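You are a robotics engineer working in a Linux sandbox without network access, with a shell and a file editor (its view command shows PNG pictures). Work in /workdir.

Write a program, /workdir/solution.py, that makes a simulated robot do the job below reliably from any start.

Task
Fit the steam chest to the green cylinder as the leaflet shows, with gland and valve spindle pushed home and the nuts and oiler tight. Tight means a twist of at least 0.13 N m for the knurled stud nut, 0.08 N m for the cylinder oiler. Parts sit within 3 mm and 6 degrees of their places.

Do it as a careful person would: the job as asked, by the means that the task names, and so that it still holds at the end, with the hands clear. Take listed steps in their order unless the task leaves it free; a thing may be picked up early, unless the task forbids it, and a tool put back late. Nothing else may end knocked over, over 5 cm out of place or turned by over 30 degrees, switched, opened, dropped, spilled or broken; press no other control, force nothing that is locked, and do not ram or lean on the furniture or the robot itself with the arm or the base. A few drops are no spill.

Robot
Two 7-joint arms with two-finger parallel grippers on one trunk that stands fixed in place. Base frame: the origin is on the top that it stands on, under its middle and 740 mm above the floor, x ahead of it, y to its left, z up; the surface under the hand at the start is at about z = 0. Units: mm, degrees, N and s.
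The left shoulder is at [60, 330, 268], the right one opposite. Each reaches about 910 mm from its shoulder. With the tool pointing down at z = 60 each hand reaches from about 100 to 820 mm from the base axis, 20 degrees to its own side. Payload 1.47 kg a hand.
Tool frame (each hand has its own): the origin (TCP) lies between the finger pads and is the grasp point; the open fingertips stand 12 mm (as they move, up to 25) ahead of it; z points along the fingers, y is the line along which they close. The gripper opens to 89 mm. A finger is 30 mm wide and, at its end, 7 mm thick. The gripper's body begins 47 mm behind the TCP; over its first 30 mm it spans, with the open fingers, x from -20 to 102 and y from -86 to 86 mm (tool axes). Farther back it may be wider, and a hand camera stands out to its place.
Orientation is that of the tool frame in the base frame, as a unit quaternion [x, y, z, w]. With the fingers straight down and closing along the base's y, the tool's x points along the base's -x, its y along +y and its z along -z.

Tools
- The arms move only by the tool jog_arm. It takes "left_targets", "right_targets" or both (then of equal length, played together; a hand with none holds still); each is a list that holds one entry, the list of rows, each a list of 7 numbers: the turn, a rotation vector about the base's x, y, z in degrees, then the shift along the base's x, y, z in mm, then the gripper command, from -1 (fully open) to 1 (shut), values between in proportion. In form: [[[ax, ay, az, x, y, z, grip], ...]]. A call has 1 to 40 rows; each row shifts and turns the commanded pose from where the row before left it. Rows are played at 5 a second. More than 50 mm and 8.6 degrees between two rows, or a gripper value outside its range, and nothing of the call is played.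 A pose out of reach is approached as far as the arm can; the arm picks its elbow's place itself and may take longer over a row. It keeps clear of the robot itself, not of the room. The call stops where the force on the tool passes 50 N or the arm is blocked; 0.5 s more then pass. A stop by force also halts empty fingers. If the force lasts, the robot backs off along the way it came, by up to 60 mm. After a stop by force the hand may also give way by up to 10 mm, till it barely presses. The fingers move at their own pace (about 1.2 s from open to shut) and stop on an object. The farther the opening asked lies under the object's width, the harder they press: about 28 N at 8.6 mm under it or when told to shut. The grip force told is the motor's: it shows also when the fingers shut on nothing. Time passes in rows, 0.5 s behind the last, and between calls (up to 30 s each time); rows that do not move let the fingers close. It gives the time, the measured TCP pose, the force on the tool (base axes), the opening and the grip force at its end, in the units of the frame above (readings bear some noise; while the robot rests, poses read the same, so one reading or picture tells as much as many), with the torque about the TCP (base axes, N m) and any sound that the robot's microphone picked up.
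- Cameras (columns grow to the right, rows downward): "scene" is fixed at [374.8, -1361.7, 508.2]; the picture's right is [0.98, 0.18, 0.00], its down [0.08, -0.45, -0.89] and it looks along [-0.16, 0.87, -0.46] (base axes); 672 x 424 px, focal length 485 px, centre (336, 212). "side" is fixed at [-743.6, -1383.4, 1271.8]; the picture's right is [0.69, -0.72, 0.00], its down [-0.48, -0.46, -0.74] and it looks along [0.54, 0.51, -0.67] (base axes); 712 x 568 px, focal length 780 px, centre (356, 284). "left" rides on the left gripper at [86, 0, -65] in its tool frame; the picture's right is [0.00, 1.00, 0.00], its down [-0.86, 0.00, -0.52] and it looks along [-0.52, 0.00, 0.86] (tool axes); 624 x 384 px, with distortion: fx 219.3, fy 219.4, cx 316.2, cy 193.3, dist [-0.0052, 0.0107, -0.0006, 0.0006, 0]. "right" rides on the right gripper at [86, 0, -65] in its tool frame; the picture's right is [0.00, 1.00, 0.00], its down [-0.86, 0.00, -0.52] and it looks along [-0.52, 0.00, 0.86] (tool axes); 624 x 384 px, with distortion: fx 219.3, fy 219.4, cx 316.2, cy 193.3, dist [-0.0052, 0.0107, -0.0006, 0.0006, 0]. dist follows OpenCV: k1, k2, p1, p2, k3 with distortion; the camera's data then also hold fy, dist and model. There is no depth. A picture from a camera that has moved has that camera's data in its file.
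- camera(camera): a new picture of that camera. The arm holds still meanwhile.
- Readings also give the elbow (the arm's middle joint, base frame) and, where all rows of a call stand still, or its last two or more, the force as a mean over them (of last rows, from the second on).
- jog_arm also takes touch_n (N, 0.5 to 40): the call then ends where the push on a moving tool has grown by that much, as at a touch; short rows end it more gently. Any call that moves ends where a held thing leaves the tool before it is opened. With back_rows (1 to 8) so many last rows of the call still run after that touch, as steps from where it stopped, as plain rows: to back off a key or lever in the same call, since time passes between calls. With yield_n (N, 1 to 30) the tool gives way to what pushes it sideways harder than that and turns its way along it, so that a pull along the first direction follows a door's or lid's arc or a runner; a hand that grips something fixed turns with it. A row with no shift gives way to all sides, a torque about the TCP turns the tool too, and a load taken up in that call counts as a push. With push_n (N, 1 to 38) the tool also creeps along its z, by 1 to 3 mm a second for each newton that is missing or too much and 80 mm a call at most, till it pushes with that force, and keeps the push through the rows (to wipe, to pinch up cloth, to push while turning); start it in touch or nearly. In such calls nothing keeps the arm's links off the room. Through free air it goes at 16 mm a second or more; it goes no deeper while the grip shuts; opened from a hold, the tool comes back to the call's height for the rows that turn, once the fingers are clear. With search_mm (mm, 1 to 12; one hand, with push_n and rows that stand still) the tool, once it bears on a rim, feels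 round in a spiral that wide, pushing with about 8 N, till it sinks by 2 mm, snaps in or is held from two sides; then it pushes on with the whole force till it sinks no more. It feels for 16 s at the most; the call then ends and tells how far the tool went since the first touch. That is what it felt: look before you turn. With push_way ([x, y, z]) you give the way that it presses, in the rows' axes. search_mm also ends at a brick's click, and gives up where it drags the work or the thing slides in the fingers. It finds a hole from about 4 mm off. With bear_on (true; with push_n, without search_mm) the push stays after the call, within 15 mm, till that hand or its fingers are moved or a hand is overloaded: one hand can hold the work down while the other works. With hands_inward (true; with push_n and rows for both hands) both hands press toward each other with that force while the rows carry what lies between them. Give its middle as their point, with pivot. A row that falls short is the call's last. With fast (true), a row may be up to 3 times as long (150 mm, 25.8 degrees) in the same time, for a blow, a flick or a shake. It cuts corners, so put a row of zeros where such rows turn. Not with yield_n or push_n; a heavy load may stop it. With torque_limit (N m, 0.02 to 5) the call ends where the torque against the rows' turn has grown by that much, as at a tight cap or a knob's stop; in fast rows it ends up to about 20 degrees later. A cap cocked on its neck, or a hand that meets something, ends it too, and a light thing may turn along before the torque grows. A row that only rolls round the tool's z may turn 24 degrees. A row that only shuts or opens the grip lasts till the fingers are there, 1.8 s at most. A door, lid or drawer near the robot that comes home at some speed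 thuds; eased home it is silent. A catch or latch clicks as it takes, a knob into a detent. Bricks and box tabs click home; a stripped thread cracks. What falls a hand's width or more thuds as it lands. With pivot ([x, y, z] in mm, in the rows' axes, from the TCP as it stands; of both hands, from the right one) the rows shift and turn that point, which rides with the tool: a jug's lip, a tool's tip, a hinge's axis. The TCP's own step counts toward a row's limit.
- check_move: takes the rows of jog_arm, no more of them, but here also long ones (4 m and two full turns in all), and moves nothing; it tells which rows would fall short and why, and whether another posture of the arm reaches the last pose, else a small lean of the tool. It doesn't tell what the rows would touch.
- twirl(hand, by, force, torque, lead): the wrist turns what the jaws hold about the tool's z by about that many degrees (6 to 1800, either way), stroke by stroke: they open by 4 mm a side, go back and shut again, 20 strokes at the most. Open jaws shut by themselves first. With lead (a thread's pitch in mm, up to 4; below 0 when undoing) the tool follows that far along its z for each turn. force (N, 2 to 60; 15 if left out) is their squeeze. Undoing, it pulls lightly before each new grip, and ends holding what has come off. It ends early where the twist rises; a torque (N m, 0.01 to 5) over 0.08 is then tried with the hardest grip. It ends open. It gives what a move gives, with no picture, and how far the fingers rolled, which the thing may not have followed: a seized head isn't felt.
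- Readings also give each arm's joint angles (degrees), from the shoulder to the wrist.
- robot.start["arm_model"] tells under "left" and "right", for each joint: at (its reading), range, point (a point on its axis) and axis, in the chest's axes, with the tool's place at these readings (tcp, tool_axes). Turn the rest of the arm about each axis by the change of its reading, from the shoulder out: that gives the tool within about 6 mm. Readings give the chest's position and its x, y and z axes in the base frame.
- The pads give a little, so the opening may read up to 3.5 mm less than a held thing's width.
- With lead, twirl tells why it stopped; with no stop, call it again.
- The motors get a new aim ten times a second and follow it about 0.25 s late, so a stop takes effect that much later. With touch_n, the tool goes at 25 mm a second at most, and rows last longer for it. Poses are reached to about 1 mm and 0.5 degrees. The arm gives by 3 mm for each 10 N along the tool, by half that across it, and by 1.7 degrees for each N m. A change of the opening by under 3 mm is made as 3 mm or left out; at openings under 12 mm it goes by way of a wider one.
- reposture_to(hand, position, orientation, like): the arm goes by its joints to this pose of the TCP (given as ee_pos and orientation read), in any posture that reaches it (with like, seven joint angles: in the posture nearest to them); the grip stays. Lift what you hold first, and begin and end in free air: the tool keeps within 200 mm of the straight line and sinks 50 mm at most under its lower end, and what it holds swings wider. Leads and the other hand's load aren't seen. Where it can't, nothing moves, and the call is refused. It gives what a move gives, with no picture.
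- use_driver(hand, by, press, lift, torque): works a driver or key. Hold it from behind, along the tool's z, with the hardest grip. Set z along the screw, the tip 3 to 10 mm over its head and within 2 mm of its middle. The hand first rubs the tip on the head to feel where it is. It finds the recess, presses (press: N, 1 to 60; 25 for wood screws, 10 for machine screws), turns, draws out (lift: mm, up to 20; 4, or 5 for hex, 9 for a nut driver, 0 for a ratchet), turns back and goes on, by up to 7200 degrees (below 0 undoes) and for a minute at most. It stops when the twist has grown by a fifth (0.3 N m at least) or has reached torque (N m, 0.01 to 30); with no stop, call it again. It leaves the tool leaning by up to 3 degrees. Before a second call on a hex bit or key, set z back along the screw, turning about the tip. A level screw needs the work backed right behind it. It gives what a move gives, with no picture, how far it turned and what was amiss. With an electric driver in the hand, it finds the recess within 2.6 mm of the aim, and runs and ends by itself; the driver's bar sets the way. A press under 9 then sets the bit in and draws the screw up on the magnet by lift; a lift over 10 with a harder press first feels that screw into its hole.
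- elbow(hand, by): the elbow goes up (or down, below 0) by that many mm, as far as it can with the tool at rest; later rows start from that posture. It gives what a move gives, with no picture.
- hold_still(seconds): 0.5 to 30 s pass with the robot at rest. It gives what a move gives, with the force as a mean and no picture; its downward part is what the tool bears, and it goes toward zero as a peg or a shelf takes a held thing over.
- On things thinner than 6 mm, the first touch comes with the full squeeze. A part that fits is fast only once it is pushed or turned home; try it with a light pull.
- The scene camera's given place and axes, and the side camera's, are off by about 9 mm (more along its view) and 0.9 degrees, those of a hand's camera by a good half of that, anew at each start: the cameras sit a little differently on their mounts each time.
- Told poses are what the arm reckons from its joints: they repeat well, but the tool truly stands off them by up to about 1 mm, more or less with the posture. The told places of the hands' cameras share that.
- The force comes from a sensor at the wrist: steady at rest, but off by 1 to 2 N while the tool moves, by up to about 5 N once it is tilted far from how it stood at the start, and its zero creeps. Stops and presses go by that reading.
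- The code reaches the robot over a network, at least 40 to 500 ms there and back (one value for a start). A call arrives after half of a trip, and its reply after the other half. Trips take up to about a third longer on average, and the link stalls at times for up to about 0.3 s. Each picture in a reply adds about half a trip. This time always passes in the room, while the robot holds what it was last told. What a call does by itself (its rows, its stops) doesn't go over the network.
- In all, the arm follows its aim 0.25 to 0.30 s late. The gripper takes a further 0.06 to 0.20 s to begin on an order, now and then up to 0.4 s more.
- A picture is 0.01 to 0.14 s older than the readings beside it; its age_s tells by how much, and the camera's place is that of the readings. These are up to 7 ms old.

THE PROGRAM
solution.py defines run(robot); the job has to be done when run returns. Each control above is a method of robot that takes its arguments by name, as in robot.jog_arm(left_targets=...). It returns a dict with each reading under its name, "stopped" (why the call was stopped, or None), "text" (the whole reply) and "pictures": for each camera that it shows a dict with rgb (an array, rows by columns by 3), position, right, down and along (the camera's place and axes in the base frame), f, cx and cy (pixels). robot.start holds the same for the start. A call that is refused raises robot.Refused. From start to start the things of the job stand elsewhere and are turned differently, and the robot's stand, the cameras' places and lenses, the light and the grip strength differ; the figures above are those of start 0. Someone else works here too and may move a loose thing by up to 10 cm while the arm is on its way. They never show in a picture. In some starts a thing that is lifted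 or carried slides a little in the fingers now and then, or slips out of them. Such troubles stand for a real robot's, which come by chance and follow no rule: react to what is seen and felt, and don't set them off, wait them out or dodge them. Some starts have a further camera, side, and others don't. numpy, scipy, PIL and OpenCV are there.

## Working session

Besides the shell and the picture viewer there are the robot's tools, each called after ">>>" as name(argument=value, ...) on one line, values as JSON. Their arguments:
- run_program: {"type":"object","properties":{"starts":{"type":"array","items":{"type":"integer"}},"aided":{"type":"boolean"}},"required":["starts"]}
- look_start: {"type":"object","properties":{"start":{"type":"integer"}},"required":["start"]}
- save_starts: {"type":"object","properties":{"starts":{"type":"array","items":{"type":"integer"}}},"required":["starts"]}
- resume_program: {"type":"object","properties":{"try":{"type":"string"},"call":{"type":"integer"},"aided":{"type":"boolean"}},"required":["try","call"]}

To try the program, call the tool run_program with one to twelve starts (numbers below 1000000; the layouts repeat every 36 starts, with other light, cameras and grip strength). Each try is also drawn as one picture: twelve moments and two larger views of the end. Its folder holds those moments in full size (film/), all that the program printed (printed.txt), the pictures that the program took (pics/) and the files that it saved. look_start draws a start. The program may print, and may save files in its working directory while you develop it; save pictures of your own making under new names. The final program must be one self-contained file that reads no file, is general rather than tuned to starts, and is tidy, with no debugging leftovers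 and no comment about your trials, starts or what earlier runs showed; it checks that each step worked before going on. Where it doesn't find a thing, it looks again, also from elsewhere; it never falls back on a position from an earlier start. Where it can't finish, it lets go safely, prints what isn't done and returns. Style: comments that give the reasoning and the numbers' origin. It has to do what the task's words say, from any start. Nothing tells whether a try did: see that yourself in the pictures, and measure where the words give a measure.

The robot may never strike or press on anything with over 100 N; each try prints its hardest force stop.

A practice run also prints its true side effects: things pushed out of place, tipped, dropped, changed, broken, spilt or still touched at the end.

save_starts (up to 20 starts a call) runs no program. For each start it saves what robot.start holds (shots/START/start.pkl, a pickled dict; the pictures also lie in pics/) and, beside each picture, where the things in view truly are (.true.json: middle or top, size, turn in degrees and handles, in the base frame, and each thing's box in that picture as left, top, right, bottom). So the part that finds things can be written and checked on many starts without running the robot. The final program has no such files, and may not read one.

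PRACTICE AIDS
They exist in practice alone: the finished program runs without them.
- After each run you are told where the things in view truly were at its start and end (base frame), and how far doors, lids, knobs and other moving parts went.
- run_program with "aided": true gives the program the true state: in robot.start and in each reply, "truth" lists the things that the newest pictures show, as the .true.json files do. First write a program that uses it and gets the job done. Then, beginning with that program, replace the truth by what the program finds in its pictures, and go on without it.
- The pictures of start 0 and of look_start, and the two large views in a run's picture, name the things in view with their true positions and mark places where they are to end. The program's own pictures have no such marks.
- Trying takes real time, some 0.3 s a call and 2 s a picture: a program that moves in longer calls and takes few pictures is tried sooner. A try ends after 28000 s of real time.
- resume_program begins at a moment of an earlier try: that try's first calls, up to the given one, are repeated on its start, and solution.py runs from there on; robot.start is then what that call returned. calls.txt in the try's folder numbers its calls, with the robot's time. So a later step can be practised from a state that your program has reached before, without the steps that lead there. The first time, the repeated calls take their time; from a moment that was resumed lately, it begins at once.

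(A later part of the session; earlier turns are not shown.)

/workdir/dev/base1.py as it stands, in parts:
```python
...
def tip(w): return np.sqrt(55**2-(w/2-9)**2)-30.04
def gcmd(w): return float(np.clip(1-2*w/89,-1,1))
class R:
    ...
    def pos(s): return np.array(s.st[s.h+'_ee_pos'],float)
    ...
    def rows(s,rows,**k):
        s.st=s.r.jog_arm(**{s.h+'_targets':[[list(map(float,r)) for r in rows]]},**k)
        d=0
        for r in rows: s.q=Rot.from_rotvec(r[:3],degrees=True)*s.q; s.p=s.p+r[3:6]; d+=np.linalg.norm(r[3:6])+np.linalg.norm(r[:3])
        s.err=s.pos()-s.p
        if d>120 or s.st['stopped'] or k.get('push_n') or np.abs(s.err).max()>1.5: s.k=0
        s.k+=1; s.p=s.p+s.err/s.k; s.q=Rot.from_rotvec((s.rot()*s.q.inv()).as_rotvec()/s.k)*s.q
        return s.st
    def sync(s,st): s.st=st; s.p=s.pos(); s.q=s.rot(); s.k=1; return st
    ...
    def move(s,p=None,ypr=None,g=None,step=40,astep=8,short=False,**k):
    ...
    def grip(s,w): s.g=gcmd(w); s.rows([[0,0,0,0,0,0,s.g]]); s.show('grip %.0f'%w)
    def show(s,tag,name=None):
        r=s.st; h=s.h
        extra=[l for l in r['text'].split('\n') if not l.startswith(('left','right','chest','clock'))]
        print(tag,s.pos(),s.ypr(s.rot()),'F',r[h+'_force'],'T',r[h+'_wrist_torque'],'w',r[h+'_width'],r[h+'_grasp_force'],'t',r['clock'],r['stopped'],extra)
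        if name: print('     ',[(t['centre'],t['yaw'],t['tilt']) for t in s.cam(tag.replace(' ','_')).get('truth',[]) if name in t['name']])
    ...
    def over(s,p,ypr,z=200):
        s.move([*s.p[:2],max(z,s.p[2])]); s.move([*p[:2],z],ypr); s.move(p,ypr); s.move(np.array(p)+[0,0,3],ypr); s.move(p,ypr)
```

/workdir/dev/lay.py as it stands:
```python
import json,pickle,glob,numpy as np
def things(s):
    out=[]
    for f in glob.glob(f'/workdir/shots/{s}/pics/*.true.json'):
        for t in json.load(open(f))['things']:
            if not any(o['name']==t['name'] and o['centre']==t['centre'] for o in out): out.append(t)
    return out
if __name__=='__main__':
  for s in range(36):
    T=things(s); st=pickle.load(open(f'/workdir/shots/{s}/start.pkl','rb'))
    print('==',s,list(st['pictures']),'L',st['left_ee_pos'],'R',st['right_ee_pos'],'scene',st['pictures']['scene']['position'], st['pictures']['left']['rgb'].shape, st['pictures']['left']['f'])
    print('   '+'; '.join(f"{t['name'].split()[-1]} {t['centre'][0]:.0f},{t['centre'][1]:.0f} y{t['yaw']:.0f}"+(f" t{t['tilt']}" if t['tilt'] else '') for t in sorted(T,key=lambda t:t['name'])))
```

View /workdir/start0/pics/000_scene.png

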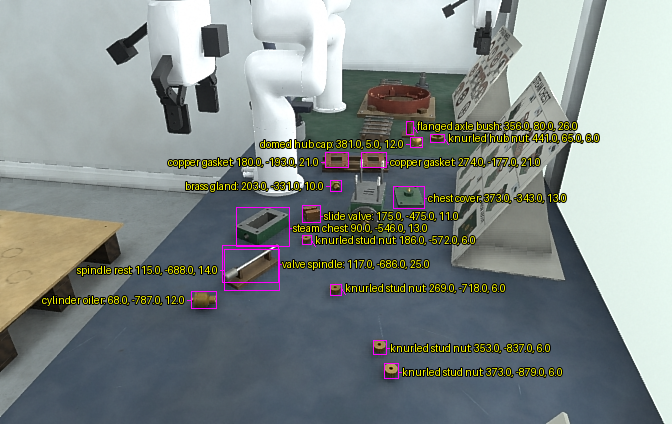

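View /workdir/runs/008_start5/film.png

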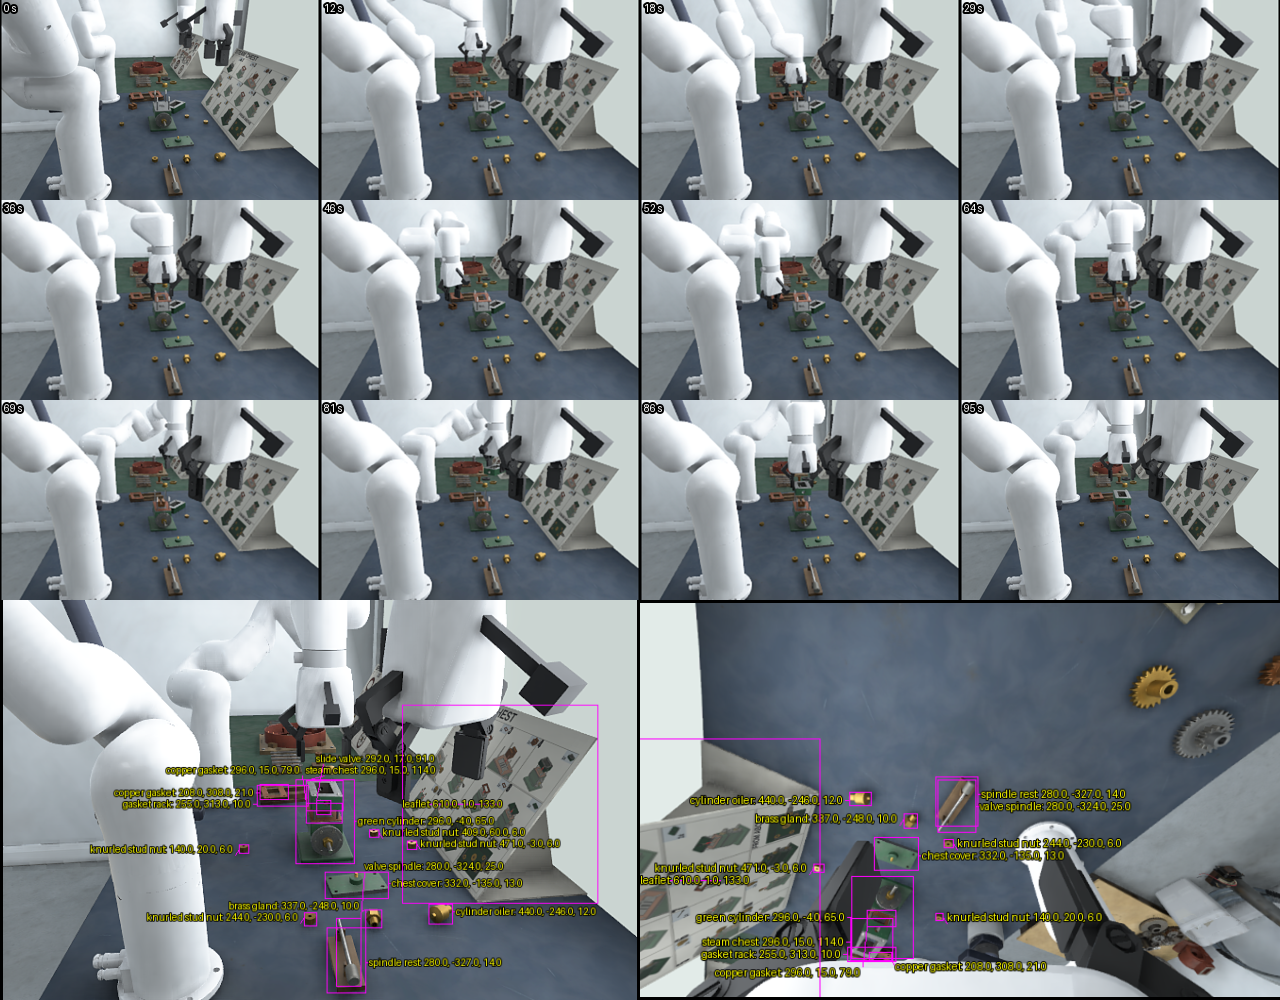

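```bash
cd /workdir; ls runs/005_start5 | tr '\n' ' '; echo; ls runs/004_start5 | tr '\n' ' '; echo; ls runs/006_start5 runs/007_start5 | tr '\n' ' '; python3 dev/lay.py | grep -v '^==' | cut -c1-520
```

```text
calls.txt chest0.pkl chest0.png chest1.pkl chest1.png chest2.pkl chest2.png cover0.pkl cover0.png cover1.pkl cover1.png cyl1.pkl cyl1.png cyl10.pkl cyl10.png cyl2.pkl cyl2.png cyl3.pkl cyl3.png cyl4.pkl cyl4.png cyl5.pkl cyl5.png cyl6.pkl cyl6.png cyl7.pkl cyl7.png cyl8.pkl cyl8.png cyl9.pkl cyl9.png film film.png gasket0.pkl gasket0.png gasket1.pkl gasket1.png gland0.pkl gland0.png gland1.pkl gland1.png gland2.pkl gland2.png nut0.pkl nut0.png oiler0.pkl oiler0.png oiler1.pkl oiler1.png oiler2.pkl oiler2.png oiler3.pkl oiler3.png pics printed.txt solution.py spin0.pkl spin0.png spin1.pkl spin1.png valve0.pkl valve0.png valve1.pkl valve1.png 
c001.pkl c002.pkl c003.pkl c004.pkl c005.pkl c006.pkl c007.pkl c008.pkl c009.pkl c010.pkl c011.pkl c012.pkl calls.txt film film.png pics printed.txt solution.py 
runs/006_start5: calls.txt film film.png pics printed.txt solution.py  runs/007_start5: calls.txt film film.png pics printed.txt solution.py    gland 203,-331 y115; cover 373,-343 y100; gasket 180,-193 y-80; gasket 274,-177 y-80; oiler 68,-787 y15 t86; cap 381,5 y-90; bush 356,80 y-90; nut 441,65 y-90; nut 373,-879 y-91; nut 186,-572 y-175; nut 353,-837 y57; nut 269,-718 y-98; valve 175,-475 y32; rest 115,-688 y-117; chest 90,-546 y-114; spindle 117,-686 y-117 t15
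   gland 458,-149 y120; cover 367,289 y-88; gasket 338,426 y-89; gasket 434,427 y-89; oiler 342,-30 y-76 t86; cap 381,605 y-90; rack 386,427 y-89; cylinder 296,96 y-90; nut 398,-52 y-10; nut 168,-207 y66; nut 186,-156 y-127; nut 184,-17 y116; leaflet 596,157 y-91; valve 220,320 y-33; chest 162,66 y41; spindle 98,-102 y-102 t15
   gland 323,-354 y119; cover 429,-310 y-108; gasket 154,67 y-100; gasket 249,50 y-100; oiler 382,-403 y152 t86; rack 202,58 y-100; cylinder 296,-204 y-90; nut 109,-398 y63; nut 387,-48 y86; nut 463,-526 y104; nut 71,-519 y10; leaflet 600,-211 y-88; valve 453,2 y-2; rest 204,-477 y-109; chest 117,-194 y-13; spindle 205,-475 y-109 t15
   gland 106,-561 y-25; cover 417,-287 y-43; gasket 296,-99 y-117; gasket 382,-143 y-117; oiler 91,-673 y87 t86; cap 381,105 y-90; bush 356,180 y-90; rack 339,-121 y-117; nut 218,-610 y-157; nut 154,-501 y-131; nut 397,-439 y-45; nut 380,-642 y-67; valve 474,-52 y33; chest 113,-168 y112; spoke 256,125 y1; spindle 272,-578 y-92 t15
   gland 294,-80 y159; cover 418,-303 y-67; gasket 151,141 y-111; gasket 240,108 y-111; oiler 189,-238 y45 t86; cylinder 296,-204 y-90; nut 207,-118 y31; nut 324,-470 y-73; nut 289,-425 y-33; nut 394,-419 y-115; leaflet 601,-168 y-91; valve 119,-235 y-7; rest 178,-356 y-70; chest 438,-135 y103; spindle 178,-352 y-70 t15
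   gland 337,-248 y81; cover 332,-135 y-175; gasket 208,308 y-84; gasket 303,318 y-84; oiler 440,-246 y30 t86; rack 255,313 y-84; cylinder 296,-4 y-90; nut 471,-3 y140; nut 140,20 y61; nut 409,60 y-169; nut 244,-230 y-122; leaflet 610,1 y-90; valve 186,191 y128; rest 280,-327 y-91; chest 375,160 y-134; spindle 280,-324 y-91 t15
   gland 295,-309 y-133; cover 415,61 y86; gasket 260,311 y-66; gasket 347,350 y-66; oiler 184,-403 y-109 t86; rack 304,330 y-66; cylinder 296,-4 y-90; nut 367,-121 y-16; nut 197,-22 y7; nut 156,-119 y-116; nut 203,-189 y21; leaflet 601,-12 y-90; valve 350,158 y67; rest 283,-166 y-113; chest 131,162 y-1; spindle 285,-164 y-113 t15
   gland 231,-424 y96; cover 426,21 y-20; gasket 211,353 y-96; gasket 306,343 y-96; oiler 313,-317 y44 t86; rack 259,348 y-96; cylinder 296,-4 y-90; nut 362,-239 y-150; nut 378,-128 y-49; nut 386,148 y-72; nut 209,-3 y-26; leaflet 601,25 y-92; valve 108,22 y-36; rest 208,-296 y-83; chest 153,117 y-48; spindle 209,-293 y-83 t15
   gland 111,-86 y-71; cover 91,99 y-53; gasket 275,239 y-79; gasket 369,256 y-79; oiler 300,-160 y133 t86; rack 322,247 y-79; cylinder 296,-4 y-90; nut 376,-71 y-110; nut 266,-304 y134; nut 201,-66 y-150; nut 410,145 y152; leaflet 575,84 y-88; valve 198,48 y-130; rest 230,-214 y-79; chest 409,7 y92; spindle 230,-211 y-79 t15
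   gland 392,-4 y155; cover 408,163 y-177; gasket 302,287 y-63; gasket 387,331 y-63; oiler 294,-158 y-13 t86; cap 381,505 y-90; rack 344,309 y-63; cylinder 296,-4 y-90; nut 83,80 y-102; nut 312,-280 y147; nut 261,162 y160; nut 262,-207 y-48; leaflet 596,-4 y-92; valve 171,-6 y-137; chest 155,185 y145; spindle 117,-203 y-67 t15
   gland 459,-164 y163; cover 266,-42 y79; gasket 246,115 y-103; gasket 340,93 y-103; oiler 87,-498 y95 t86; rack 293,104 y-103; cylinder 296,-204 y-90; nut 355,-351 y-154; nut 383,-281 y103; nut 308,-351 y85; nut 274,-412 y-4; leaflet 604,-152 y-92; valve 335,192 y86; rest 197,-423 y-81; chest 94,-129 y149; spindle 197,-420 y-81 t15
   gland 422,-236 y12; cover 342,85 y-87; gasket 186,223 y-91; gasket 282,222 y-91; oiler 344,-462 y60 t86; cap 381,405 y-90; rack 234,223 y-91; cylinder 296,-104 y-90; nut 494,-282 y104; nut 211,-35 y-91; nut 148,-364 y146; nut 201,-145 y123; leaflet 598,-18 y-90; valve 468,246 y174; chest 420,-87 y-125; spindle 214,-368 y-69 t15
   gland 364,-385 y177; cover 357,-164 y-156; gasket 167,-13 y-73; gasket 259,15 y-73; oiler 84,-550 y3 t86; gear -44,-985 y-56; rack 213,1 y-73; gear 81,-990 y-73; nut 265,-585 y106; nut 264,-675 y-173; nut 407,-489 y-71; nut 344,-497 y165; valve 272,-472 y48; rest 175,-593 y-85; chest 159,-191 y46; spindle 175,-590 y-85 t15
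   gland 197,-180 y177; cover 386,75 y97; gasket 328,263 y-119; gasket 411,215 y-119; oiler 353,-352 y4 t86; rack 370,239 y-119; cylinder 296,-104 y-90; nut 404,-109 y-80; nut 520,-329 y49; nut 194,-81 y43; nut 180,-277 y-164; leaflet 597,-5 y-92; valve 146,-32 y61; rest 199,-367 y-118; chest 236,51 y16; spindle 201,-365 y-118 t15
   gland 428,-311 y-97; cover 413,63 y-161; gasket 119,131 y-121; gasket 201,82 y-121; oiler 308,-407 y-77 t86; cylinder 296,-104 y-90; nut 364,-220 y-8; nut 208,-175 y-1; nut 185,-112 y94; nut 242,-251 y140; leaflet 608,-176 y-90; valve 318,87 y137; rest 215,-362 y-101; chest 168,-39 y-175; spindle 216,-359 y-101 t15
   gland 331,-453 y-71; cover 390,-130 y102; gasket 171,-20 y-91; gasket 267,-21 y-91; oiler 331,-400 y-82 t86; cap 331,155 y-90; gear -44,-985 y-56; gear 81,-990 y-73; nut 336,-353 y-2; nut 215,-547 y21; nut 212,-613 y-62; nut 163,-456 y139; valve 205,-179 y-144; rest 62,-513 y-120; chest 77,-161 y-129; spindle 64,-511 y-120 t15
   gland 535,-208 y-34; cover 445,251 y-98; gasket 205,318 y-67; gasket 293,356 y-67; oiler 384,-307 y101 t86; cap 381,505 y-90; rack 249,337 y-67; cylinder 296,-4 y-90; nut 174,-2 y-77; nut 125,-60 y105; nut 278,-248 y-59; nut 426,-90 y-21; leaflet 594,61 y-90; valve 277,189 y123; chest 423,96 y-175; spindle 108,-178 y-89 t15
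   gland 438,-398 y36; cover 443,36 y-80; gasket 116,66 y-96; gasket 211,56 y-96; oiler 376,-276 y99 t86; rack 163,61 y-96; cylinder 296,-204 y-90; nut 449,-84 y-21; nut 150,-197 y145; nut 385,-114 y-34; nut 271,-498 y-87; leaflet 595,-255 y-92; valve 178,-263 y-55; rest 169,-473 y-70; chest 175,-114 y-29; spindle 169,-470 y-70 t15
   gland 358,-73 y-32; cover 353,128 y-89; gasket 230,350 y-95; gasket 326,342 y-95; oiler 141,-3 y43 t86; rack 278,346 y-95; cylinder 246,46 y-90; nut 347,-363 y-41; nut 323,-173 y-74; nut 361,37 y-148; nut 418,23 y14; leaflet 541,91 y-90; valve 401,211 y-78; rest 221,-153 y-79; chest 22,127 y59; spindle 221,-150 y-79 t15
   gland 379,-221 y-126; cover 452,172 y-3; gasket 225,229 y-84; gasket 320,239 y-84; oiler 390,-94 y-78 t86; cap 381,405 y-90; rack 273,234 y-84; cylinder 296,-104 y-90; nut 209,-462 y-120; nut 446,-58 y150; nut 471,-382 y-56; nut 186,-132 y64; leaflet 602,-102 y-90; valve 528,238 y-78; chest 288,81 y141; spindle 191,-351 y-106 t15
   gland 333,-365 y-154; cover 404,176 y-51; gasket 363,335 y-99; gasket 458,320 y-99; oiler 384,-57 y120 t86; rack 410,328 y-99; cylinder 296,-4 y-90; nut 364,-142 y172; nut 184,-27 y40; nut 438,-174 y119; nut 119,-108 y49; leaflet 598,20 y-88; valve 98,30 y-113; rest 288,-264 y-123; chest 155,133 y-66; spindle 290,-261 y-123 t15
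   gland 113,-96 y82; cover 380,-47 y-37; gasket 293,180 y-107; gasket 385,151 y-107; oiler 38,-144 y-153 t86; rack 339,166 y-107; cylinder 246,-154 y-90; nut 237,-282 y132; nut 384,-145 y-138; nut 160,-65 y166; nut 104,-189 y-105; leaflet 554,-208 y-89; valve 429,45 y97; rest 214,-402 y-65; chest 117,49 y-7; spindle 214,-399 y-65 t15
   gland 410,-177 y-24; cover 160,-196 y-175; gasket 139,15 y-89; gasket 235,17 y-89; oiler 56,-438 y77 t86; rack 187,16 y-89; cylinder 296,-304 y-90; nut 201,-298 y108; nut 450,-126 y-115; nut 392,-126 y178; nut 307,-421 y-29; leaflet 600,-396 y-93; valve 339,14 y72; rest 248,-621 y-106; chest 468,26 y-38; spindle 250,-619 y-106 t15
   gland 198,61 y-43; cover 361,143 y97; gasket 306,271 y-94; gasket 402,264 y-94; oiler 385,18 y-107 t86; rack 354,267 y-94; cylinder 296,-4 y-90; nut 100,-105 y-109; nut 299,-274 y83; nut 505,-263 y26; nut 107,-252 y48; leaflet 559,117 y-91; valve 137,410 y36; rest 355,-169 y-98; chest 194,149 y-157; spindle 356,-166 y-98 t15
   gland 211,-604 y-92; cover 419,-337 y-54; gasket 257,-138 y-88; gasket 353,-134 y-88; oiler 362,-890 y141 t86; cap 381,55 y-90; bush 356,130 y-90; nut 441,115 y-90; nut 437,-422 y50; nut 157,-677 y-35; nut 138,-610 y162; nut 164,-430 y129; board 356,130 y-90; valve 333,-44 y90; chest 277,-263 y-46; spindle 302,-621 y-53 t15
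   gland 142,-582 y18; cover 329,-158 y-5; gasket 245,53 y-93; gasket 341,49 y-93; oiler 196,-447 y145 t86; gear 6,-935 y-56; rack 293,51 y-93; gear 131,-940 y-73; nut 189,-301 y62; nut 341,-528 y120; nut 440,-398 y-100; nut 382,-667 y164; valve 199,-222 y-55; rest 287,-570 y-87; chest 130,-97 y154; spindle 287,-567 y-87 t15
   gland 491,-192 y92; cover 426,99 y-126; gasket 251,312 y-125; gasket 329,257 y-125; oiler 334,-179 y-169 t86; rack 290,285 y-125; cylinder 296,96 y-90; nut 454,-1 y-26; nut 216,119 y28; nut 204,-150 y-136; nut 215,43 y-15; leaflet 607,79 y-89; valve 361,-93 y133; rest 270,-159 y-83; chest 132,464 y-93; spindle 271,-156 y-83 t15
   gland 116,-210 y21; cover 486,143 y22; gasket 216,122 y-85; gasket 312,130 y-85; oiler 300,-376 y85 t86; cap 381,305 y-90; rack 264,126 y-85; cylinder 296,-204 y-90; nut 231,-335 y-53; nut 205,-237 y-129; nut 167,-161 y10; nut 488,-491 y-56; leaflet 608,-175 y-89; valve 373,-61 y21; chest 176,-27 y44; spindle 148,-447 y-101 t15
   gland 68,-146 y98; cover 520,177 y-10; gasket 111,190 y-82; gasket 206,203 y-82; oiler 281,-387 y178 t86; rack 158,197 y-82; cylinder 296,-104 y-90; nut 286,-233 y113; nut 229,-246 y66; nut 152,-218 y158; nut 172,-151 y130; leaflet 567,-129 y-87; valve 411,-39 y122; rest 226,-375 y-90; chest 140,15 y132; spindle 227,-372 y-90 t15
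   gland 145,48 y-127; cover 311,133 y-177; gasket 207,301 y-64; gasket 293,343 y-64; oiler 236,-139 y-62 t86; cap 381,505 y-90; bush 356,580 y-90; cylinder 296,-4 y-90; nut 441,565 y-90; nut 517,-256 y-98; nut 422,-164 y32; nut 329,-311 y-62; nut 37,-190 y-147; valve 415,-86 y-3; chest 157,161 y134; spindle 310,-196 y-109 t15
   gland 429,-373 y42; cover 392,-279 y89; gasket 164,11 y-122; gasket 245,-40 y-122; oiler 288,-651 y53 t86; cap 381,155 y-90; gear 6,-985 y-56; gear 131,-990 y-73; nut 338,-600 y108; nut 212,-700 y-19; nut 234,-617 y100; nut 206,-432 y168; valve 205,-273 y-54; rest 102,-581 y-114; chest 215,-183 y33; spindle 104,-579 y-114 t15
   gland 447,-230 y-41; cover 126,-209 y-32; gasket 248,164 y-111; gasket 337,129 y-111; oiler 320,-417 y14 t86; rack 293,147 y-111; cylinder 296,-204 y-90; nut 421,-102 y-52; nut 265,-453 y94; nut 261,-399 y-61; nut 380,-247 y-112; leaflet 591,-238 y-91; valve 341,-25 y68; rest 129,-455 y-116; chest 130,-15 y23; spindle 131,-453 y-116 t15
   gland 85,101 y98; cover 307,203 y11; gasket 202,330 y-75; gasket 295,354 y-75; oiler 331,-236 y-79 t86; cylinder 296,-4 y-90; nut 384,-113 y-129; nut 402,-264 y162; nut 370,-25 y-180; nut 506,-231 y-167; valve 145,198 y44; chest 122,-19 y93; spoke 256,681 y1; spoke 256,642 y0; spoke 256,603 y-1; spindle 111,-181 y-85 t15
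   gland 457,-23 y-30; cover 408,82 y107; gasket 239,314 y-79; gasket 334,331 y-79; oiler 122,-242 y-42 t86; rack 287,323 y-79; cylinder 296,-4 y-90; nut 366,-122 y61; nut 175,-52 y174; nut 205,157 y108; nut 200,62 y73; leaflet 610,48 y-90; valve 451,191 y-150; rest 260,-174 y-74; chest 81,131 y127; spindle 260,-171 y-74 t15
   gland 195,-490 y-79; cover 224,-188 y-65; gasket 296,-5 y-88; gasket 392,-1 y-88; oiler 176,-754 y-101 t86; cap 381,155 y-90; rack 344,-3 y-88; nut 165,-404 y159; nut 269,-466 y-134; nut 213,-302 y-8; nut 421,-387 y89; leaflet 564,-227 y-92; valve 61,-113 y99; rest 232,-625 y-68; chest 75,-511 y152; spindle 232,-622 y-68 t15
   gland 403,-299 y-90; cover 467,333 y28; gasket 176,202 y-106; gasket 268,177 y-106; oiler 162,-283 y119 t86; rack 222,190 y-106; cylinder 296,-4 y-90; nut 308,-145 y-86; nut 70,-53 y90; nut 87,11 y-25; nut 250,-166 y-77; leaflet 600,15 y-90; valve 291,294 y-24; rest 287,-276 y-66; chest 434,-54 y129; spindle 286,-273 y-66 t15
```

```bash
cd /workdir; cat > dev/t9.py <<'EOF'
C=np.array([296.2,15.0,78])
def sink(b,z,ypr=None,step=4,lim=8,n=8):
    xy=b.p[:2].copy()
    for i in range(n):
        st=b.move([*xy,z],ypr,step=step,touch_n=lim); b.show('  sink')
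        if not st['stopped'] or b.pos()[2]<z+2.5: return
def plate(b,nm,p,yaw,zt,seat,H,yaw2=90):
    z=p[2]+zt+tip(58)
    b.g=gcmd(74); b.over([*p[:2],z+40],(yaw,0)); b.show(nm+' hover',nm)
    b.move([*p[:2],z],(yaw,0),step=15); b.grip(48); b.show(nm+' held',nm)
    b.move([*p[:2],z+40],step=20)
    top=130+zt+tip(58)
    b.over([*C[:2],top+8],(yaw2,0)); b.show(nm+' above',nm)
    sink(b,seat+max(zt,0)+tip(58)-1); b.show(nm+' down',nm)
    b.grip(72); b.move([*C[:2],200]); b.show(nm+' done',nm)
def run(robot):
    r=R(robot,'right'); r.move([330,-450,300],(120,0))
    b=R(robot,'left'); b.sync(r.st)
    plate(b,'gasket',[303.5,318.3,20],96.6,-2,78,2)
    p=[186.3,191.2]; z=5+tip(28)
    b.g=gcmd(48); b.over([*p,z+40],(128,0)); b.show('valve hover','valve')
    b.move([*p,z],(128,0),step=15); b.grip(18); b.show('valve held','valve')
    b.over([*C[:2],z+78+30],(90,0)); b.show('valve above','valve')
    sink(b,z+77,lim=5); b.show('valve down'); b.grip(44); b.move([*C[:2],200]); b.show('valve done','valve')
    plate(b,'chest',[375.3,160.3,0],46,8,80,26)
    b.move([300,330,260],(90,0)); r.sync(b.st)
    r.over([337,-248,120],(90,0)); r.show('gland look','gland')
EOF
cat dev/base1.py dev/t9.py > solution.py
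```

```text
(no output)
```

>>> run_program(starts=[5], aided=true)

```text
start 5: the program ran to its end; ended at 116 s after 77 calls; force stops 0; side effects: none; picture: runs/009_start5/film.png
truly, at the start (base frame, mm): copper gasket middle [208.0, 308.0, 21.0], turned -84.0 degrees; steam chest middle [375.0, 160.0, 13.0], turned -134.0 degrees; slide valve middle [186.0, 191.0, 11.0], turned 128.0 degrees; brass gland middle [337.0, -248.0, 10.0], turned 81.0 degrees; valve spindle middle [280.0, -324.0, 25.0], turned -91.0 degrees; copper gasket middle [303.0, 318.0, 21.0], turned -84.0 degrees; chest cover middle [332.0, -135.0, 13.0], turned -175.0 degrees; cylinder oiler middle [440.0, -246.0, 12.0], turned 30.0 degrees; knurled stud nut middle [471.0, -3.0, 6.0], turned 140.0 degrees; knurled stud nut middle [140.0, 20.0, 6.0], turned 61.0 degrees; knurled stud nut middle [409.0, 60.0, 6.0], turned -169.0 degrees; knurled stud nut middle [244.0, -230.0, 6.0], turned -122.0 degrees; green cylinder middle [296.0, -4.0, 65.0], turned -90.0 degrees; leaflet middle [610.0, 1.0, 133.0], turned -90.0 degrees; spindle rest middle [280.0, -327.0, 14.0], turned -91.0 degrees; gasket rack middle [255.0, 313.0, 10.0], turned -84.0 degrees
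truly, at the end (base frame, mm): copper gasket middle [208.0, 308.0, 21.0], turned -84.0 degrees; steam chest middle [296.0, 16.0, 93.0], turned -89.0 degrees; slide valve middle [297.0, 15.0, 89.0], turned 90.0 degrees; brass gland middle [337.0, -248.0, 10.0], turned 81.0 degrees; valve spindle middle [280.0, -324.0, 25.0], turned -91.0 degrees; copper gasket middle [296.0, 15.0, 79.0], turned -90.0 degrees; chest cover middle [332.0, -135.0, 13.0], turned -175.0 degrees; cylinder oiler middle [440.0, -246.0, 12.0], turned 30.0 degrees; knurled stud nut middle [471.0, -3.0, 6.0], turned 140.0 degrees; knurled stud nut middle [140.0, 20.0, 6.0], turned 61.0 degrees; knurled stud nut middle [409.0, 60.0, 6.0], turned -169.0 degrees; knurled stud nut middle [244.0, -230.0, 6.0], turned -122.0 degrees; spindle rest middle [280.0, -327.0, 14.0], turned -91.0 degrees; gasket rack middle [255.0, 313.0, 10.0], turned -84.0 degrees; green cylinder middle [296.0, -4.0, 65.0], turned -90.0 degrees; steel spoke middle [256.0, 525.0, 22.0], turned 1.0 degrees
ies on the row's line, as far along as the tool got ["stopped in row 3 (left hand): the force on the tool changed by as much as was asked; the commanded pose now lies on the row's line, as far along as the tool got"]
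  sink [296.4  14.8 142. ] [90.08  0.    0.16] F [0.1, -0.1, -5.7] T [0.0, 0.0, -0.02] w 58.0 25.3 t 98.7 stopped in row 3 (left hand): the force on the tool changed by as much as was asked; the commanded pose now lies on the row's line, as far along as the tool got ["stopped in row 3 (left hand): the force on the tool changed by as much as was asked; the commanded pose now lies on the row's line, as far along as the tool got"]
  sink [296.4  14.9 141.7] [90.08  0.    0.16] F [0.1, -0.4, -6.2] T [0.05, 0.02, -0.01] w 58.0 25.3 t 100.2 stopped in row 3 (left hand): the force on the tool changed by as much as was asked; the commanded pose now lies on the row's line, as far along as the tool got ["stopped in row 3 (left hand): the force on the tool changed by as much as was asked; the commanded pose now lies on the row's line, as far along as the tool got"]
  sink [296.5  14.9 141.6] [90.08  0.    0.16] F [0.1, 0.0, -5.7] T [0.0, 0.05, 0.0] w 58.0 25.1 t 101.5 stopped in row 3 (left hand): the force on the tool changed by as much as was asked; the commanded pose now lies on the row's line, as far along as the tool got ["stopped in row 3 (left hand): the force on the tool changed by as much as was asked; the commanded pose now lies on the row's line, as far along as the tool got"]
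chest down [296.5  14.9 141.6] [90.08  0.    0.16] F [0.1, 0.0, -5.7] T [0.0, 0.05, 0.0] w 58.0 25.1 t 101.5 stopped in row 3 (left hand): the force on the tool changed by as much as was asked; the commanded pose now lies on the row's line, as far along as the tool got ["stopped in row 3 (left hand): the force on the tool changed by as much as was asked; the commanded pose now lies on the row's line, as far along as the tool got"]
      [([297.0, 15.0, 126.0], -90.0, 1), ([332.0, -135.0, 13.0], -175.0, 0)]
grip 72 [296.5  14.8 141.7] [90.16  0.    0.16] F [0.1, 0.0, 0.3] T [0.01, 0.01, 0.0] w 71.6 0.1 t 103.7 None []
chest done [295.7  14.8 199.6] [90.16 -0.08  0.08] F [-0.1, -0.1, 0.2] T [0.04, -0.01, -0.01] w 71.6 0.1 t 105.0 None []
      [([296.0, 16.0, 93.0], -89.0, 0), ([332.0, -135.0, 13.0], -175.0, 0)]
gland look [ 336.7 -247.7  120.1] [90.   -0.24  0.08] F [0.0, 0.3, -0.4] T [-0.05, 0.01, 0.01] w 88.7 0.0 t 115.5 None []
      [([337.0, -248.0, 10.0], 81.0, 0)]
```

```bash
cd /workdir; sed -e 's/stopped in row \([0-9]*\).*/STOP row \1/' runs/009_start5/printed.txt | cut -c1-200; tail -5 runs/009_start5/calls.txt | cut -c1-200
```

```text
gasket hover [303.9 318.3  79.2] [96.89 -0.26 -0.23] F [0.0, 0.2, 0.4] T [-0.04, 0.0, 0.0] w 74.0 0.1 t 16.1 None []
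      [([208.0, 308.0, 21.0], -84.0, 0), ([303.0, 318.0, 21.0], -84.0, 0), ([255.0, 313.0, 10.0], -84.0, 0)]
grip 48 [303.9 318.3  39.1] [96.9  -0.15  0.17] F [-0.5, -0.2, 0.3] T [0.05, -0.07, 0.0] w 58.0 24.3 t 19.9 None []
gasket held [303.9 318.3  39.1] [96.9  -0.15  0.17] F [-0.5, -0.2, 0.3] T [0.05, -0.07, 0.0] w 58.0 24.3 t 19.9 None []
      [([208.0, 308.0, 21.0], -84.0, 0), ([304.0, 318.0, 21.0], -83.0, 0), ([255.0, 313.0, 10.0], -84.0, 0)]
gasket above [295.5  14.7 156.6] [90.16  0.16 -0.  ] F [-0.1, 0.1, -0.5] T [-0.02, -0.01, -0.01] w 58.0 24.3 t 31.0 None []
      [([208.0, 308.0, 21.0], -84.0, 0), ([296.0, 15.0, 139.0], -90.0, 0), ([255.0, 313.0, 10.0], -84.0, 0)]
  sink [296.4  14.6 131.5] [90.16  0.24 -0.08] F [-0.1, 0.1, -0.3] T [0.06, -0.03, -0.02] w 58.0 24.0 t 34.1 STOP row 9
  sink [295.8  14.6  99.4] [90.    0.16  0.  ] F [-0.8, 1.0, 2.0] T [-0.01, 0.01, -0.03] w 58.0 23.7 t 36.9 None []
gasket down [295.8  14.6  99.4] [90.    0.16  0.  ] F [-0.8, 1.0, 2.0] T [-0.01, 0.01, -0.03] w 58.0 23.7 t 36.9 None []
      [([208.0, 308.0, 21.0], -84.0, 0), ([296.0, 14.0, 81.0], -90.0, 0), ([255.0, 313.0, 10.0], -84.0, 0)]
grip 72 [295.7  14.4  98.3] [90.    0.16  0.  ] F [-0.2, 0.1, 0.2] T [-0.02, -0.03, 0.0] w 72.4 0.0 t 38.9 None []
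gasket done [295.5  15.  199.6] [90. -0.  0.] F [-0.1, -0.2, -0.1] T [0.03, -0.01, -0.01] w 72.1 0.2 t 40.4 None []
      [([208.0, 308.0, 21.0], -84.0, 0), ([296.0, 14.0, 79.0], -90.0, 0), ([255.0, 313.0, 10.0], -84.0, 0)]
valve hover [186.6 190.6  70.2] [127.79  -0.1   -0.05] F [-0.1, 0.0, 0.1] T [0.0, -0.03, 0.0] w 48.5 0.0 t 49.8 None []
      [([186.0, 191.0, 11.0], 128.0, 0), ([280.0, -324.0, 25.0], -91.0, 15)]
grip 18 [186.  191.6  29.8] [127.9   -0.1   -0.05] F [-0.5, -0.5, 0.4] T [0.05, -0.05, -0.01] w 28.4 25.2 t 53.5 None []
valve held [186.  191.6  29.8] [127.9   -0.1   -0.05] F [-0.5, -0.5, 0.4] T [0.05, -0.05, -0.01] w 28.4 25.2 t 53.5 None []
      [([187.0, 192.0, 11.0], 128.0, 0), ([280.0, -324.0, 25.0], -91.0, 15)]
valve above [296.1  15.2 137.4] [90.16  0.    0.16] F [-0.1, -0.3, -0.9] T [0.05, -0.04, 0.0] w 28.4 25.5 t 61.6 None []
      [([296.0, 15.0, 119.0], 90.0, 0), ([280.0, -324.0, 25.0], -91.0, 15)]
  sink [296.3  14.5 107.7] [90.16 -0.08  0.24] F [-0.5, 0.2, 1.7] T [-0.01, -0.08, -0.01] w 28.4 25.0 t 64.6 None []
valve down [296.3  14.5 107.7] [90.16 -0.08  0.24] F [-0.5, 0.2, 1.7] T [-0.01, -0.08, -0.01] w 28.4 25.0 t 64.6 None []
grip 44 [296.1  14.6 106.5] [90.16 -0.08  0.24] F [0.1, -0.2, -0.1] T [0.03, 0.0, 0.0] w 44.0 0.2 t 66.1 None []
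valve done [295.5  15.1 200.2] [90.08 -0.24  0.08] F [0.0, 0.0, 0.1] T [0.0, -0.01, -0.01] w 44.0 0.1 t 67.6 None []
      [([297.0, 14.0, 89.0], 90.0, 0), ([280.0, -324.0, 25.0], -91.0, 15)]
chest hover [375.2 160.6  69.4] [45.9  -0.17  0.19] F [-0.1, -0.2, 0.2] T [0.04, -0.03, 0.0] w 74.0 0.0 t 75.8 None []
      [([375.0, 160.0, 13.0], -134.0, 0), ([332.0, -135.0, 13.0], -175.0, 0)]
grip 48 [375.2 160.1  29. ] [45.9  -0.17  0.19] F [-0.3, 0.5, 0.3] T [-0.03, -0.08, 0.02] w 58.0 24.9 t 79.6 None []
chest held [375.2 160.1  29. ] [45.9  -0.17  0.19] F [-0.3, 0.5, 0.3] T [-0.03, -0.08, 0.02] w 58.0 24.9 t 79.6 None []
      [([375.0, 160.0, 13.0], -134.0, 0), ([332.0, -135.0, 13.0], -175.0, 0)]
chest above [296.7  14.9 167.2] [90.08  0.    0.16] F [0.0, -0.3, -5.9] T [0.05, 0.0, 0.0] w 58.0 25.3 t 88.8 None []
      [([297.0, 14.0, 151.0], -90.0, 0), ([332.0, -135.0, 13.0], -175.0, 0)]
  sink [296.6  14.8 142.1] [90.08  0.    0.16] F [-0.3, 0.0, -5.6] T [0.02, -0.04, -0.01] w 58.0 25.1 t 91.8 STOP row 9
  sink [296.6  14.7 142. ] [90.08  0.    0.16] F [-0.5, 0.1, -5.4] T [0.03, -0.04, -0.01] w 58.0 25.1 t 93.2 STOP row 3
  sink [296.5  14.8 142. ] [90.16  0.    0.16] F [-0.2, 0.1, -5.3] T [0.06, -0.03, 0.01] w 58.0 25.7 t 94.6 STOP row 3
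  sink [296.6  14.6 142. ] [90.08  0.    0.16] F [-0.2, -0.3, -6.0] T [0.04, -0.02, 0.0] w 58.0 25.5 t 96.0 STOP row 3
  sink [296.5  14.7 142. ] [90.08  0.    0.16] F [-0.3, -0.1, -5.7] T [0.03, -0.04, -0.01] w 58.0 25.0 t 97.3 STOP row 3
  sink [296.4  14.8 142. ] [90.08  0.    0.16] F [0.1, -0.1, -5.7] T [0.0, 0.0, -0.02] w 58.0 25.3 t 98.7 STOP row 3
  sink [296.4  14.9 141.7] [90.08  0.    0.16] F [0.1, -0.4, -6.2] T [0.05, 0.02, -0.01] w 58.0 25.3 t 100.2 STOP row 3
  sink [296.5  14.9 141.6] [90.08  0.    0.16] F [0.1, 0.0, -5.7] T [0.0, 0.05, 0.0] w 58.0 25.1 t 101.5 STOP row 3
chest down [296.5  14.9 141.6] [90.08  0.    0.16] F [0.1, 0.0, -5.7] T [0.0, 0.05, 0.0] w 58.0 25.1 t 101.5 STOP row 3
      [([297.0, 15.0, 126.0], -90.0, 1), ([332.0, -135.0, 13.0], -175.0, 0)]
grip 72 [296.5  14.8 141.7] [90.16  0.    0.16] F [0.1, 0.0, 0.3] T [0.01, 0.01, 0.0] w 71.6 0.1 t 103.7 None []
chest done [295.7  14.8 199.6] [90.16 -0.08  0.08] F [-0.1, -0.1, 0.2] T [0.04, -0.01, -0.01] w 71.6 0.1 t 105.0 None []
      [([296.0, 16.0, 93.0], -89.0, 0), ([332.0, -135.0, 13.0], -175.0, 0)]
gland look [ 336.7 -247.7  120.1] [90.   -0.24  0.08] F [0.0, 0.3, -0.4] T [-0.05, 0.01, 0.01] w 88.7 0.0 t 115.5 None []
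      [([337.0, -248.0, 10.0], 81.0, 0)]
73 111.8 s jog_arm
74 113.3 s jog_arm
75 114.4 s jog_arm
76 115.5 s jog_arm
77 115.9 s camera
```

```bash
cd /workdir; sed -n 52,72p runs/009_start5/calls.txt | tr '\n' ';'; cat > dev/t10.py <<'EOF'
C=np.array([296.2,15.0,78])
def run(robot):
    b=R(robot,'left',g=gcmd(48)); b.show('resume')
    st=b.rows([[0,0,0,0,0,0,b.g]]*2,push_n=12,search_mm=2,push_way=[0,0,-1]); b.show('search','chest'); print(st['text'])
    b.grip(72); b.move([*C[:2],200]); b.show('chest done','chest')
    b.move([300,330,260],(90,0)); r=R(robot,'right'); r.sync(b.st)
    r.over([337,-248,120],(90,0)); r.show('gland look','gland')
EOF
cat dev/base1.py dev/t10.py > solution.py
```

```text
52 81.6 s jog_arm;53 83.3 s jog_arm;54 85.4 s jog_arm;55 86.6 s jog_arm;56 87.7 s jog_arm;57 88.8 s jog_arm;58 89.1 s camera;59 91.8 s jog_arm;60 93.2 s jog_arm;61 94.6 s jog_arm;62 96.0 s jog_arm;63 97.3 s jog_arm;64 98.7 s jog_arm;65 100.2 s jog_arm;66 101.5 s jog_arm;67 101.8 s camera;68 103.7 s jog_arm;69 105.0 s jog_arm;70 105.4 s camera;71 108.4 s jog_arm;72 109.5 s jog_arm;
```

>>> resume_program(try="009_start5", call=59, aided=true)

```text
start 5: the program ran to its end; ended at 111 s after 12 calls; force stops 0; side effects: none; picture: runs/010_start5/film.png
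truly, at the start (base frame, mm): copper gasket middle [208.0, 308.0, 21.0], turned -84.0 degrees; steam chest middle [375.0, 160.0, 13.0], turned -134.0 degrees; slide valve middle [186.0, 191.0, 11.0], turned 128.0 degrees; brass gland middle [337.0, -248.0, 10.0], turned 81.0 degrees; valve spindle middle [280.0, -324.0, 25.0], turned -91.0 degrees; copper gasket middle [303.0, 318.0, 21.0], turned -84.0 degrees; chest cover middle [332.0, -135.0, 13.0], turned -175.0 degrees; cylinder oiler middle [440.0, -246.0, 12.0], turned 30.0 degrees; knurled stud nut middle [471.0, -3.0, 6.0], turned 140.0 degrees; knurled stud nut middle [140.0, 20.0, 6.0], turned 61.0 degrees; knurled stud nut middle [409.0, 60.0, 6.0], turned -169.0 degrees; knurled stud nut middle [244.0, -230.0, 6.0], turned -122.0 degrees; green cylinder middle [296.0, -4.0, 65.0], turned -90.0 degrees; leaflet middle [610.0, 1.0, 133.0], turned -90.0 degrees; spindle rest middle [280.0, -327.0, 14.0], turned -91.0 degrees; gasket rack middle [255.0, 313.0, 10.0], turned -84.0 degrees
truly, at the end (base frame, mm): copper gasket middle [208.0, 308.0, 21.0], turned -84.0 degrees; steam chest middle [297.0, 15.0, 93.0], turned -90.0 degrees; slide valve middle [297.0, 14.0, 89.0], turned 90.0 degrees; brass gland middle [337.0, -248.0, 10.0], turned 81.0 degrees; valve spindle middle [280.0, -324.0, 25.0], turned -91.0 degrees; copper gasket middle [296.0, 14.0, 79.0], turned -90.0 degrees; chest cover middle [332.0, -135.0, 13.0], turned -175.0 degrees; cylinder oiler middle [440.0, -246.0, 12.0], turned 30.0 degrees; knurled stud nut middle [471.0, -3.0, 6.0], turned 140.0 degrees; knurled stud nut middle [140.0, 20.0, 6.0], turned 61.0 degrees; knurled stud nut middle [409.0, 60.0, 6.0], turned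 -169.0 degrees; knurled stud nut middle [244.0, -230.0, 6.0], turned -122.0 degrees; spindle rest middle [280.0, -327.0, 14.0], turned -91.0 degrees; gasket rack middle [255.0, 313.0, 10.0], turned -84.0 degrees; green cylinder middle [296.0, -4.0, 65.0], turned -90.0 degrees; steel spoke middle [256.0, 525.0, 22.0], turned 1.0 degrees
resume [296.5  15.1 141.9] [90.16  0.    0.16] F [-0.3, 0.0, -5.6] T [0.02, -0.04, -0.01] w 58.0 25.3 t 91.8 stopped in row 9 (left hand): the force on the tool changed by as much as was asked; the commanded pose now lies on the row's line, as far along as the tool got ["stopped in row 9 (left hand): the force on the tool changed by as much as was asked; the commanded pose now lies on the row's line, as far along as the tool got"]
search [295.   15.5 127.7] [89.84  0.24 -1.22] F [-0.1, 0.0, -6.0] T [-0.01, -0.02, -0.01] w 58.0 25.0 t 97.2 stopped in row 2 (left hand): it sank and bears again, or is held from two sides; the commanded pose is now the measured one ['the left tool went since the first touch: [-1.6, 0.6, -14.2]', 'stopped in row 2 (left hand): it sank and bears again, or is held from two sides; the commanded pose is now the measured one']
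      [([296.0, 15.0, 113.0], -90.0, 2), ([332.0, -135.0, 13.0], -175.0, 0)]
clock: 97.2
left_ee_pos: [295.0, 15.5, 127.7]
left_orientation: [-0.706, 0.708, -0.006, 0.009]
left_force: [-0.1, 0.0, -6.0]
left_mean force: [-0.57, 2.08, 1.48]
left_wrist_torque: [-0.01, -0.02, -0.01]
left_width: 58.0
left_grasp_force: 25.0
left_joint angles: [142.0, -54.9, -79.3, 137.0, -59.1, 71.8, 7.3]
left_elbow: [275.9, 433.1, 444.9]
right_ee_pos: [328.9, -451.3, 298.6]
right_orientation: [0.866, -0.5, -0.002, -0.001]
right_force: [0.0, 0.1, -0.4]
right_mean force: [-0.05, 0.12, -0.4]
right_wrist_torque: [-0.02, 0.01, 0.01]
right_width: 88.7
right_grasp_force: 0.0
right_joint angles: [-0.3, -38.7, -17.8, 137.2, -11.0, 80.4, 47.5]
right_elbow: [-84.2, -345.0, 528.0]
left joints allow a turn about the tool's z of: [190.0, -200.0]
the left tool went since the first touch: [-1.6, 0.6, -14.2]
chest position: [-0.1, -0.3, 267.9]
chest axes: [[1.0, 0.0, -0.0001], [0.0, 1.0, 0.0], [0.0001, 0.0, 1.0]]
stopped in row 2 (left hand): it sank and bears again, or is held from two sides; the commanded pose is now the measured one
grip 72 [295.2  15.2 128.2] [89.84  0.08 -1.22] F [0.1, 0.0, 0.3] T [-0.01, 0.01, 0.0] w 71.6 0.2 t 99.2 None []
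chest done [295.5  14.6 200.1] [89.84  0.   -1.13] F [-0.3, -0.1, 0.2] T [0.01, -0.05, -0.01] w 71.6 0.1 t 100.5 None []
      [([297.0, 15.0, 93.0], -90.0, 0), ([332.0, -135.0, 13.0], -175.0, 0)]
gland look [ 337.6 -247.8  120.2] [89.84 -0.16 -0.  ] F [0.0, 0.2, -0.5] T [-0.05, 0.0, 0.01] w 88.7 0.0 t 110.7 None []
      [([337.0, -248.0, 10.0], 81.0, 0)]
```

```bash
cd /workdir; cat > dev/t11.py <<'EOF'
C=np.array([296.6,15.0,78])
def u(a): return np.array([np.cos(np.radians(a)),np.sin(np.radians(a))])
def run(robot):
    r=R(robot,'right',g=gcmd(45)); r.show('resume')
    g=np.array([337,-248.])+u(81)*14.5
    r.over([*g,67],(261,0)); r.show('gland hover','gland')
    r.move([*g,27],step=15); r.grip(12); r.show('gland held','gland')
    r.over([C[0],-72,110],(90,0),z=170); r.show('gland before','gland')
    r.move([C[0],-48,110],step=2,touch_n=5); r.show('gland touch','gland')
    for f in (10,20,35):
        r.rows([[0,0,0,0,0,0,r.g]]*5,push_n=f,push_way=[0,1,0]); r.show('gland push %d'%f,'gland'); print(r.st['right_mean force'])
    r.grip(40); r.show('gland open','gland'); r.move([*r.p[:2],170]); r.show('gland done','gland')
    r.over([280,-350,110],(90,0)); r.show('spindle look','spindle')
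EOF
cat dev/base1.py dev/t11.py > solution.py; sed -i "s/r\['stopped'\],extra)/(r['stopped'] or '')[:90],[e for e in extra if not e.startswith('stopped')])/" dev/base1.py solution.py; cat runs/010_start5/calls.txt | tail -3
```

```text
69 109.6 s jog_arm
70 110.7 s jog_arm
71 111.0 s camera
```

>>> resume_program(try="010_start5", call=70, aided=true)

```text
start 5: the program ran to its end; ended at 161 s after 33 calls; force stops 0; side effects: none; picture: runs/011_start5/film.png
truly, at the start (base frame, mm): copper gasket middle [208.0, 308.0, 21.0], turned -84.0 degrees; steam chest middle [375.0, 160.0, 13.0], turned -134.0 degrees; slide valve middle [186.0, 191.0, 11.0], turned 128.0 degrees; brass gland middle [337.0, -248.0, 10.0], turned 81.0 degrees; valve spindle middle [280.0, -324.0, 25.0], turned -91.0 degrees; copper gasket middle [303.0, 318.0, 21.0], turned -84.0 degrees; chest cover middle [332.0, -135.0, 13.0], turned -175.0 degrees; cylinder oiler middle [440.0, -246.0, 12.0], turned 30.0 degrees; knurled stud nut middle [471.0, -3.0, 6.0], turned 140.0 degrees; knurled stud nut middle [140.0, 20.0, 6.0], turned 61.0 degrees; knurled stud nut middle [409.0, 60.0, 6.0], turned -169.0 degrees; knurled stud nut middle [244.0, -230.0, 6.0], turned -122.0 degrees; green cylinder middle [296.0, -4.0, 65.0], turned -90.0 degrees; leaflet middle [610.0, 1.0, 133.0], turned -90.0 degrees; spindle rest middle [280.0, -327.0, 14.0], turned -91.0 degrees; gasket rack middle [255.0, 313.0, 10.0], turned -84.0 degrees
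truly, at the end (base frame, mm): copper gasket middle [208.0, 308.0, 21.0], turned -84.0 degrees; steam chest middle [297.0, 50.0, 93.0], turned -90.0 degrees; slide valve middle [297.0, 49.0, 89.0], turned 90.0 degrees; brass gland middle [314.0, -96.0, 13.0], turned 174.0 degrees; valve spindle middle [280.0, -324.0, 25.0], turned -91.0 degrees; copper gasket middle [296.0, 49.0, 79.0], turned -90.0 degrees; chest cover middle [332.0, -136.0, 13.0], turned -175.0 degrees; cylinder oiler middle [440.0, -246.0, 12.0], turned 30.0 degrees; knurled stud nut middle [471.0, -3.0, 6.0], turned 140.0 degrees; knurled stud nut middle [140.0, 20.0, 6.0], turned 61.0 degrees; knurled stud nut middle [409.0, 60.0, 6.0], turned -169.0 degrees; knurled stud nut middle [244.0, -230.0, 6.0], turned -122.0 degrees; spindle rest middle [280.0, -327.0, 14.0], turned -91.0 degrees; gasket rack middle [255.0, 313.0, 10.0], turned -84.0 degrees; steel spoke middle [256.0, 525.0, 22.0], turned 1.0 degrees; domed hub cap middle [381.0, 505.0, 12.0], turned -90.0 degrees
resume [ 337.6 -248.   120.2] [89.92 -0.08  0.08] F [0.0, 0.2, -0.5] T [-0.05, 0.0, 0.01] w 88.7 0.0 t 110.7  []
gland hover [ 338.9 -234.1   66.6] [-99.01   0.07   0.09] F [-0.2, -0.1, -0.4] T [0.0, -0.03, 0.02] w 44.4 0.1 t 121.8  []
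      [([337.0, -248.0, 10.0], 81.0, 0)]
grip 12 [ 339.9 -233.5   26.7] [-99.01   0.07   0.09] F [0.0, 0.2, -0.4] T [-0.04, -0.02, 0.01] w 22.8 26.1 t 125.7  []
gland held [ 339.9 -233.5   26.7] [-99.01   0.07   0.09] F [0.0, 0.2, -0.4] T [-0.04, -0.02, 0.01] w 22.8 26.1 t 125.7  []
      [([337.0, -248.0, 10.0], 81.0, 0)]
gland before [296.4 -71.3 110.2] [90.16 -0.08 -0.24] F [0.0, 0.0, -0.7] T [-0.01, -0.01, 0.02] w 22.8 25.8 t 136.7  []
      [([296.0, -57.0, 94.0], -90.0, 1)]
gland touch [296.1 -48.5 109.6] [90.16 -0.16 -0.16] F [0.2, -1.4, -0.9] T [-0.05, -0.02, 0.0] w 22.8 26.1 t 140.6  []
      [([296.0, -34.0, 93.0], -90.0, 1)]
gland push 10 [296.2 -47.5 109.1] [90.   -0.32  0.16] F [0.0, -8.8, 0.8] T [-0.17, 0.01, 0.11] w 22.8 26.2 t 143.0  []
      [([296.0, -33.0, 93.0], -90.0, 0)]
[-0.29, -8.12, 1.08]
gland push 20 [295.8 -38.7 109.1] [89.84 -0.49  0.16] F [-0.1, -11.6, 1.6] T [-0.27, -0.02, 0.07] w 22.8 25.7 t 145.4  []
      [([296.0, -25.0, 93.0], -90.0, 0)]
[0.03, -12.15, 1.95]
gland push 35 [296.5 -12.9 109.1] [89.68 -0.41  0.24] F [0.1, -10.4, 1.5] T [-0.17, -0.05, -0.03] w 22.8 26.6 t 147.8  []
      [([297.0, 1.0, 93.0], -90.0, 0)]
[-0.3, -11.52, 1.91]
grip 40 [296.4 -12.9 109. ] [89.68 -0.41  0.24] F [-0.5, -0.3, -0.7] T [0.0, -0.06, 0.01] w 40.0 0.0 t 150.2  []
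gland open [296.4 -12.9 109. ] [89.68 -0.41  0.24] F [-0.5, -0.3, -0.7] T [0.0, -0.06, 0.01] w 40.0 0.0 t 150.2  []
      [([314.0, -96.0, 13.0], 174.0, 90)]
gland done [296.2  -8.9 171.3] [89.68  0.08  0.08] F [-0.1, 0.3, -0.6] T [-0.05, -0.01, 0.01] w 39.6 0.1 t 152.0  []
      [([314.0, -96.0, 13.0], 174.0, 90)]
spindle look [ 280.2 -350.5  110.8] [89.84 -0.08 -0.08] F [-0.2, 0.1, -0.6] T [-0.03, -0.03, 0.02] w 39.6 0.0 t 160.3  []
      [([280.0, -324.0, 25.0], -91.0, 15), ([280.0, -327.0, 14.0], -91.0, 0)]
```

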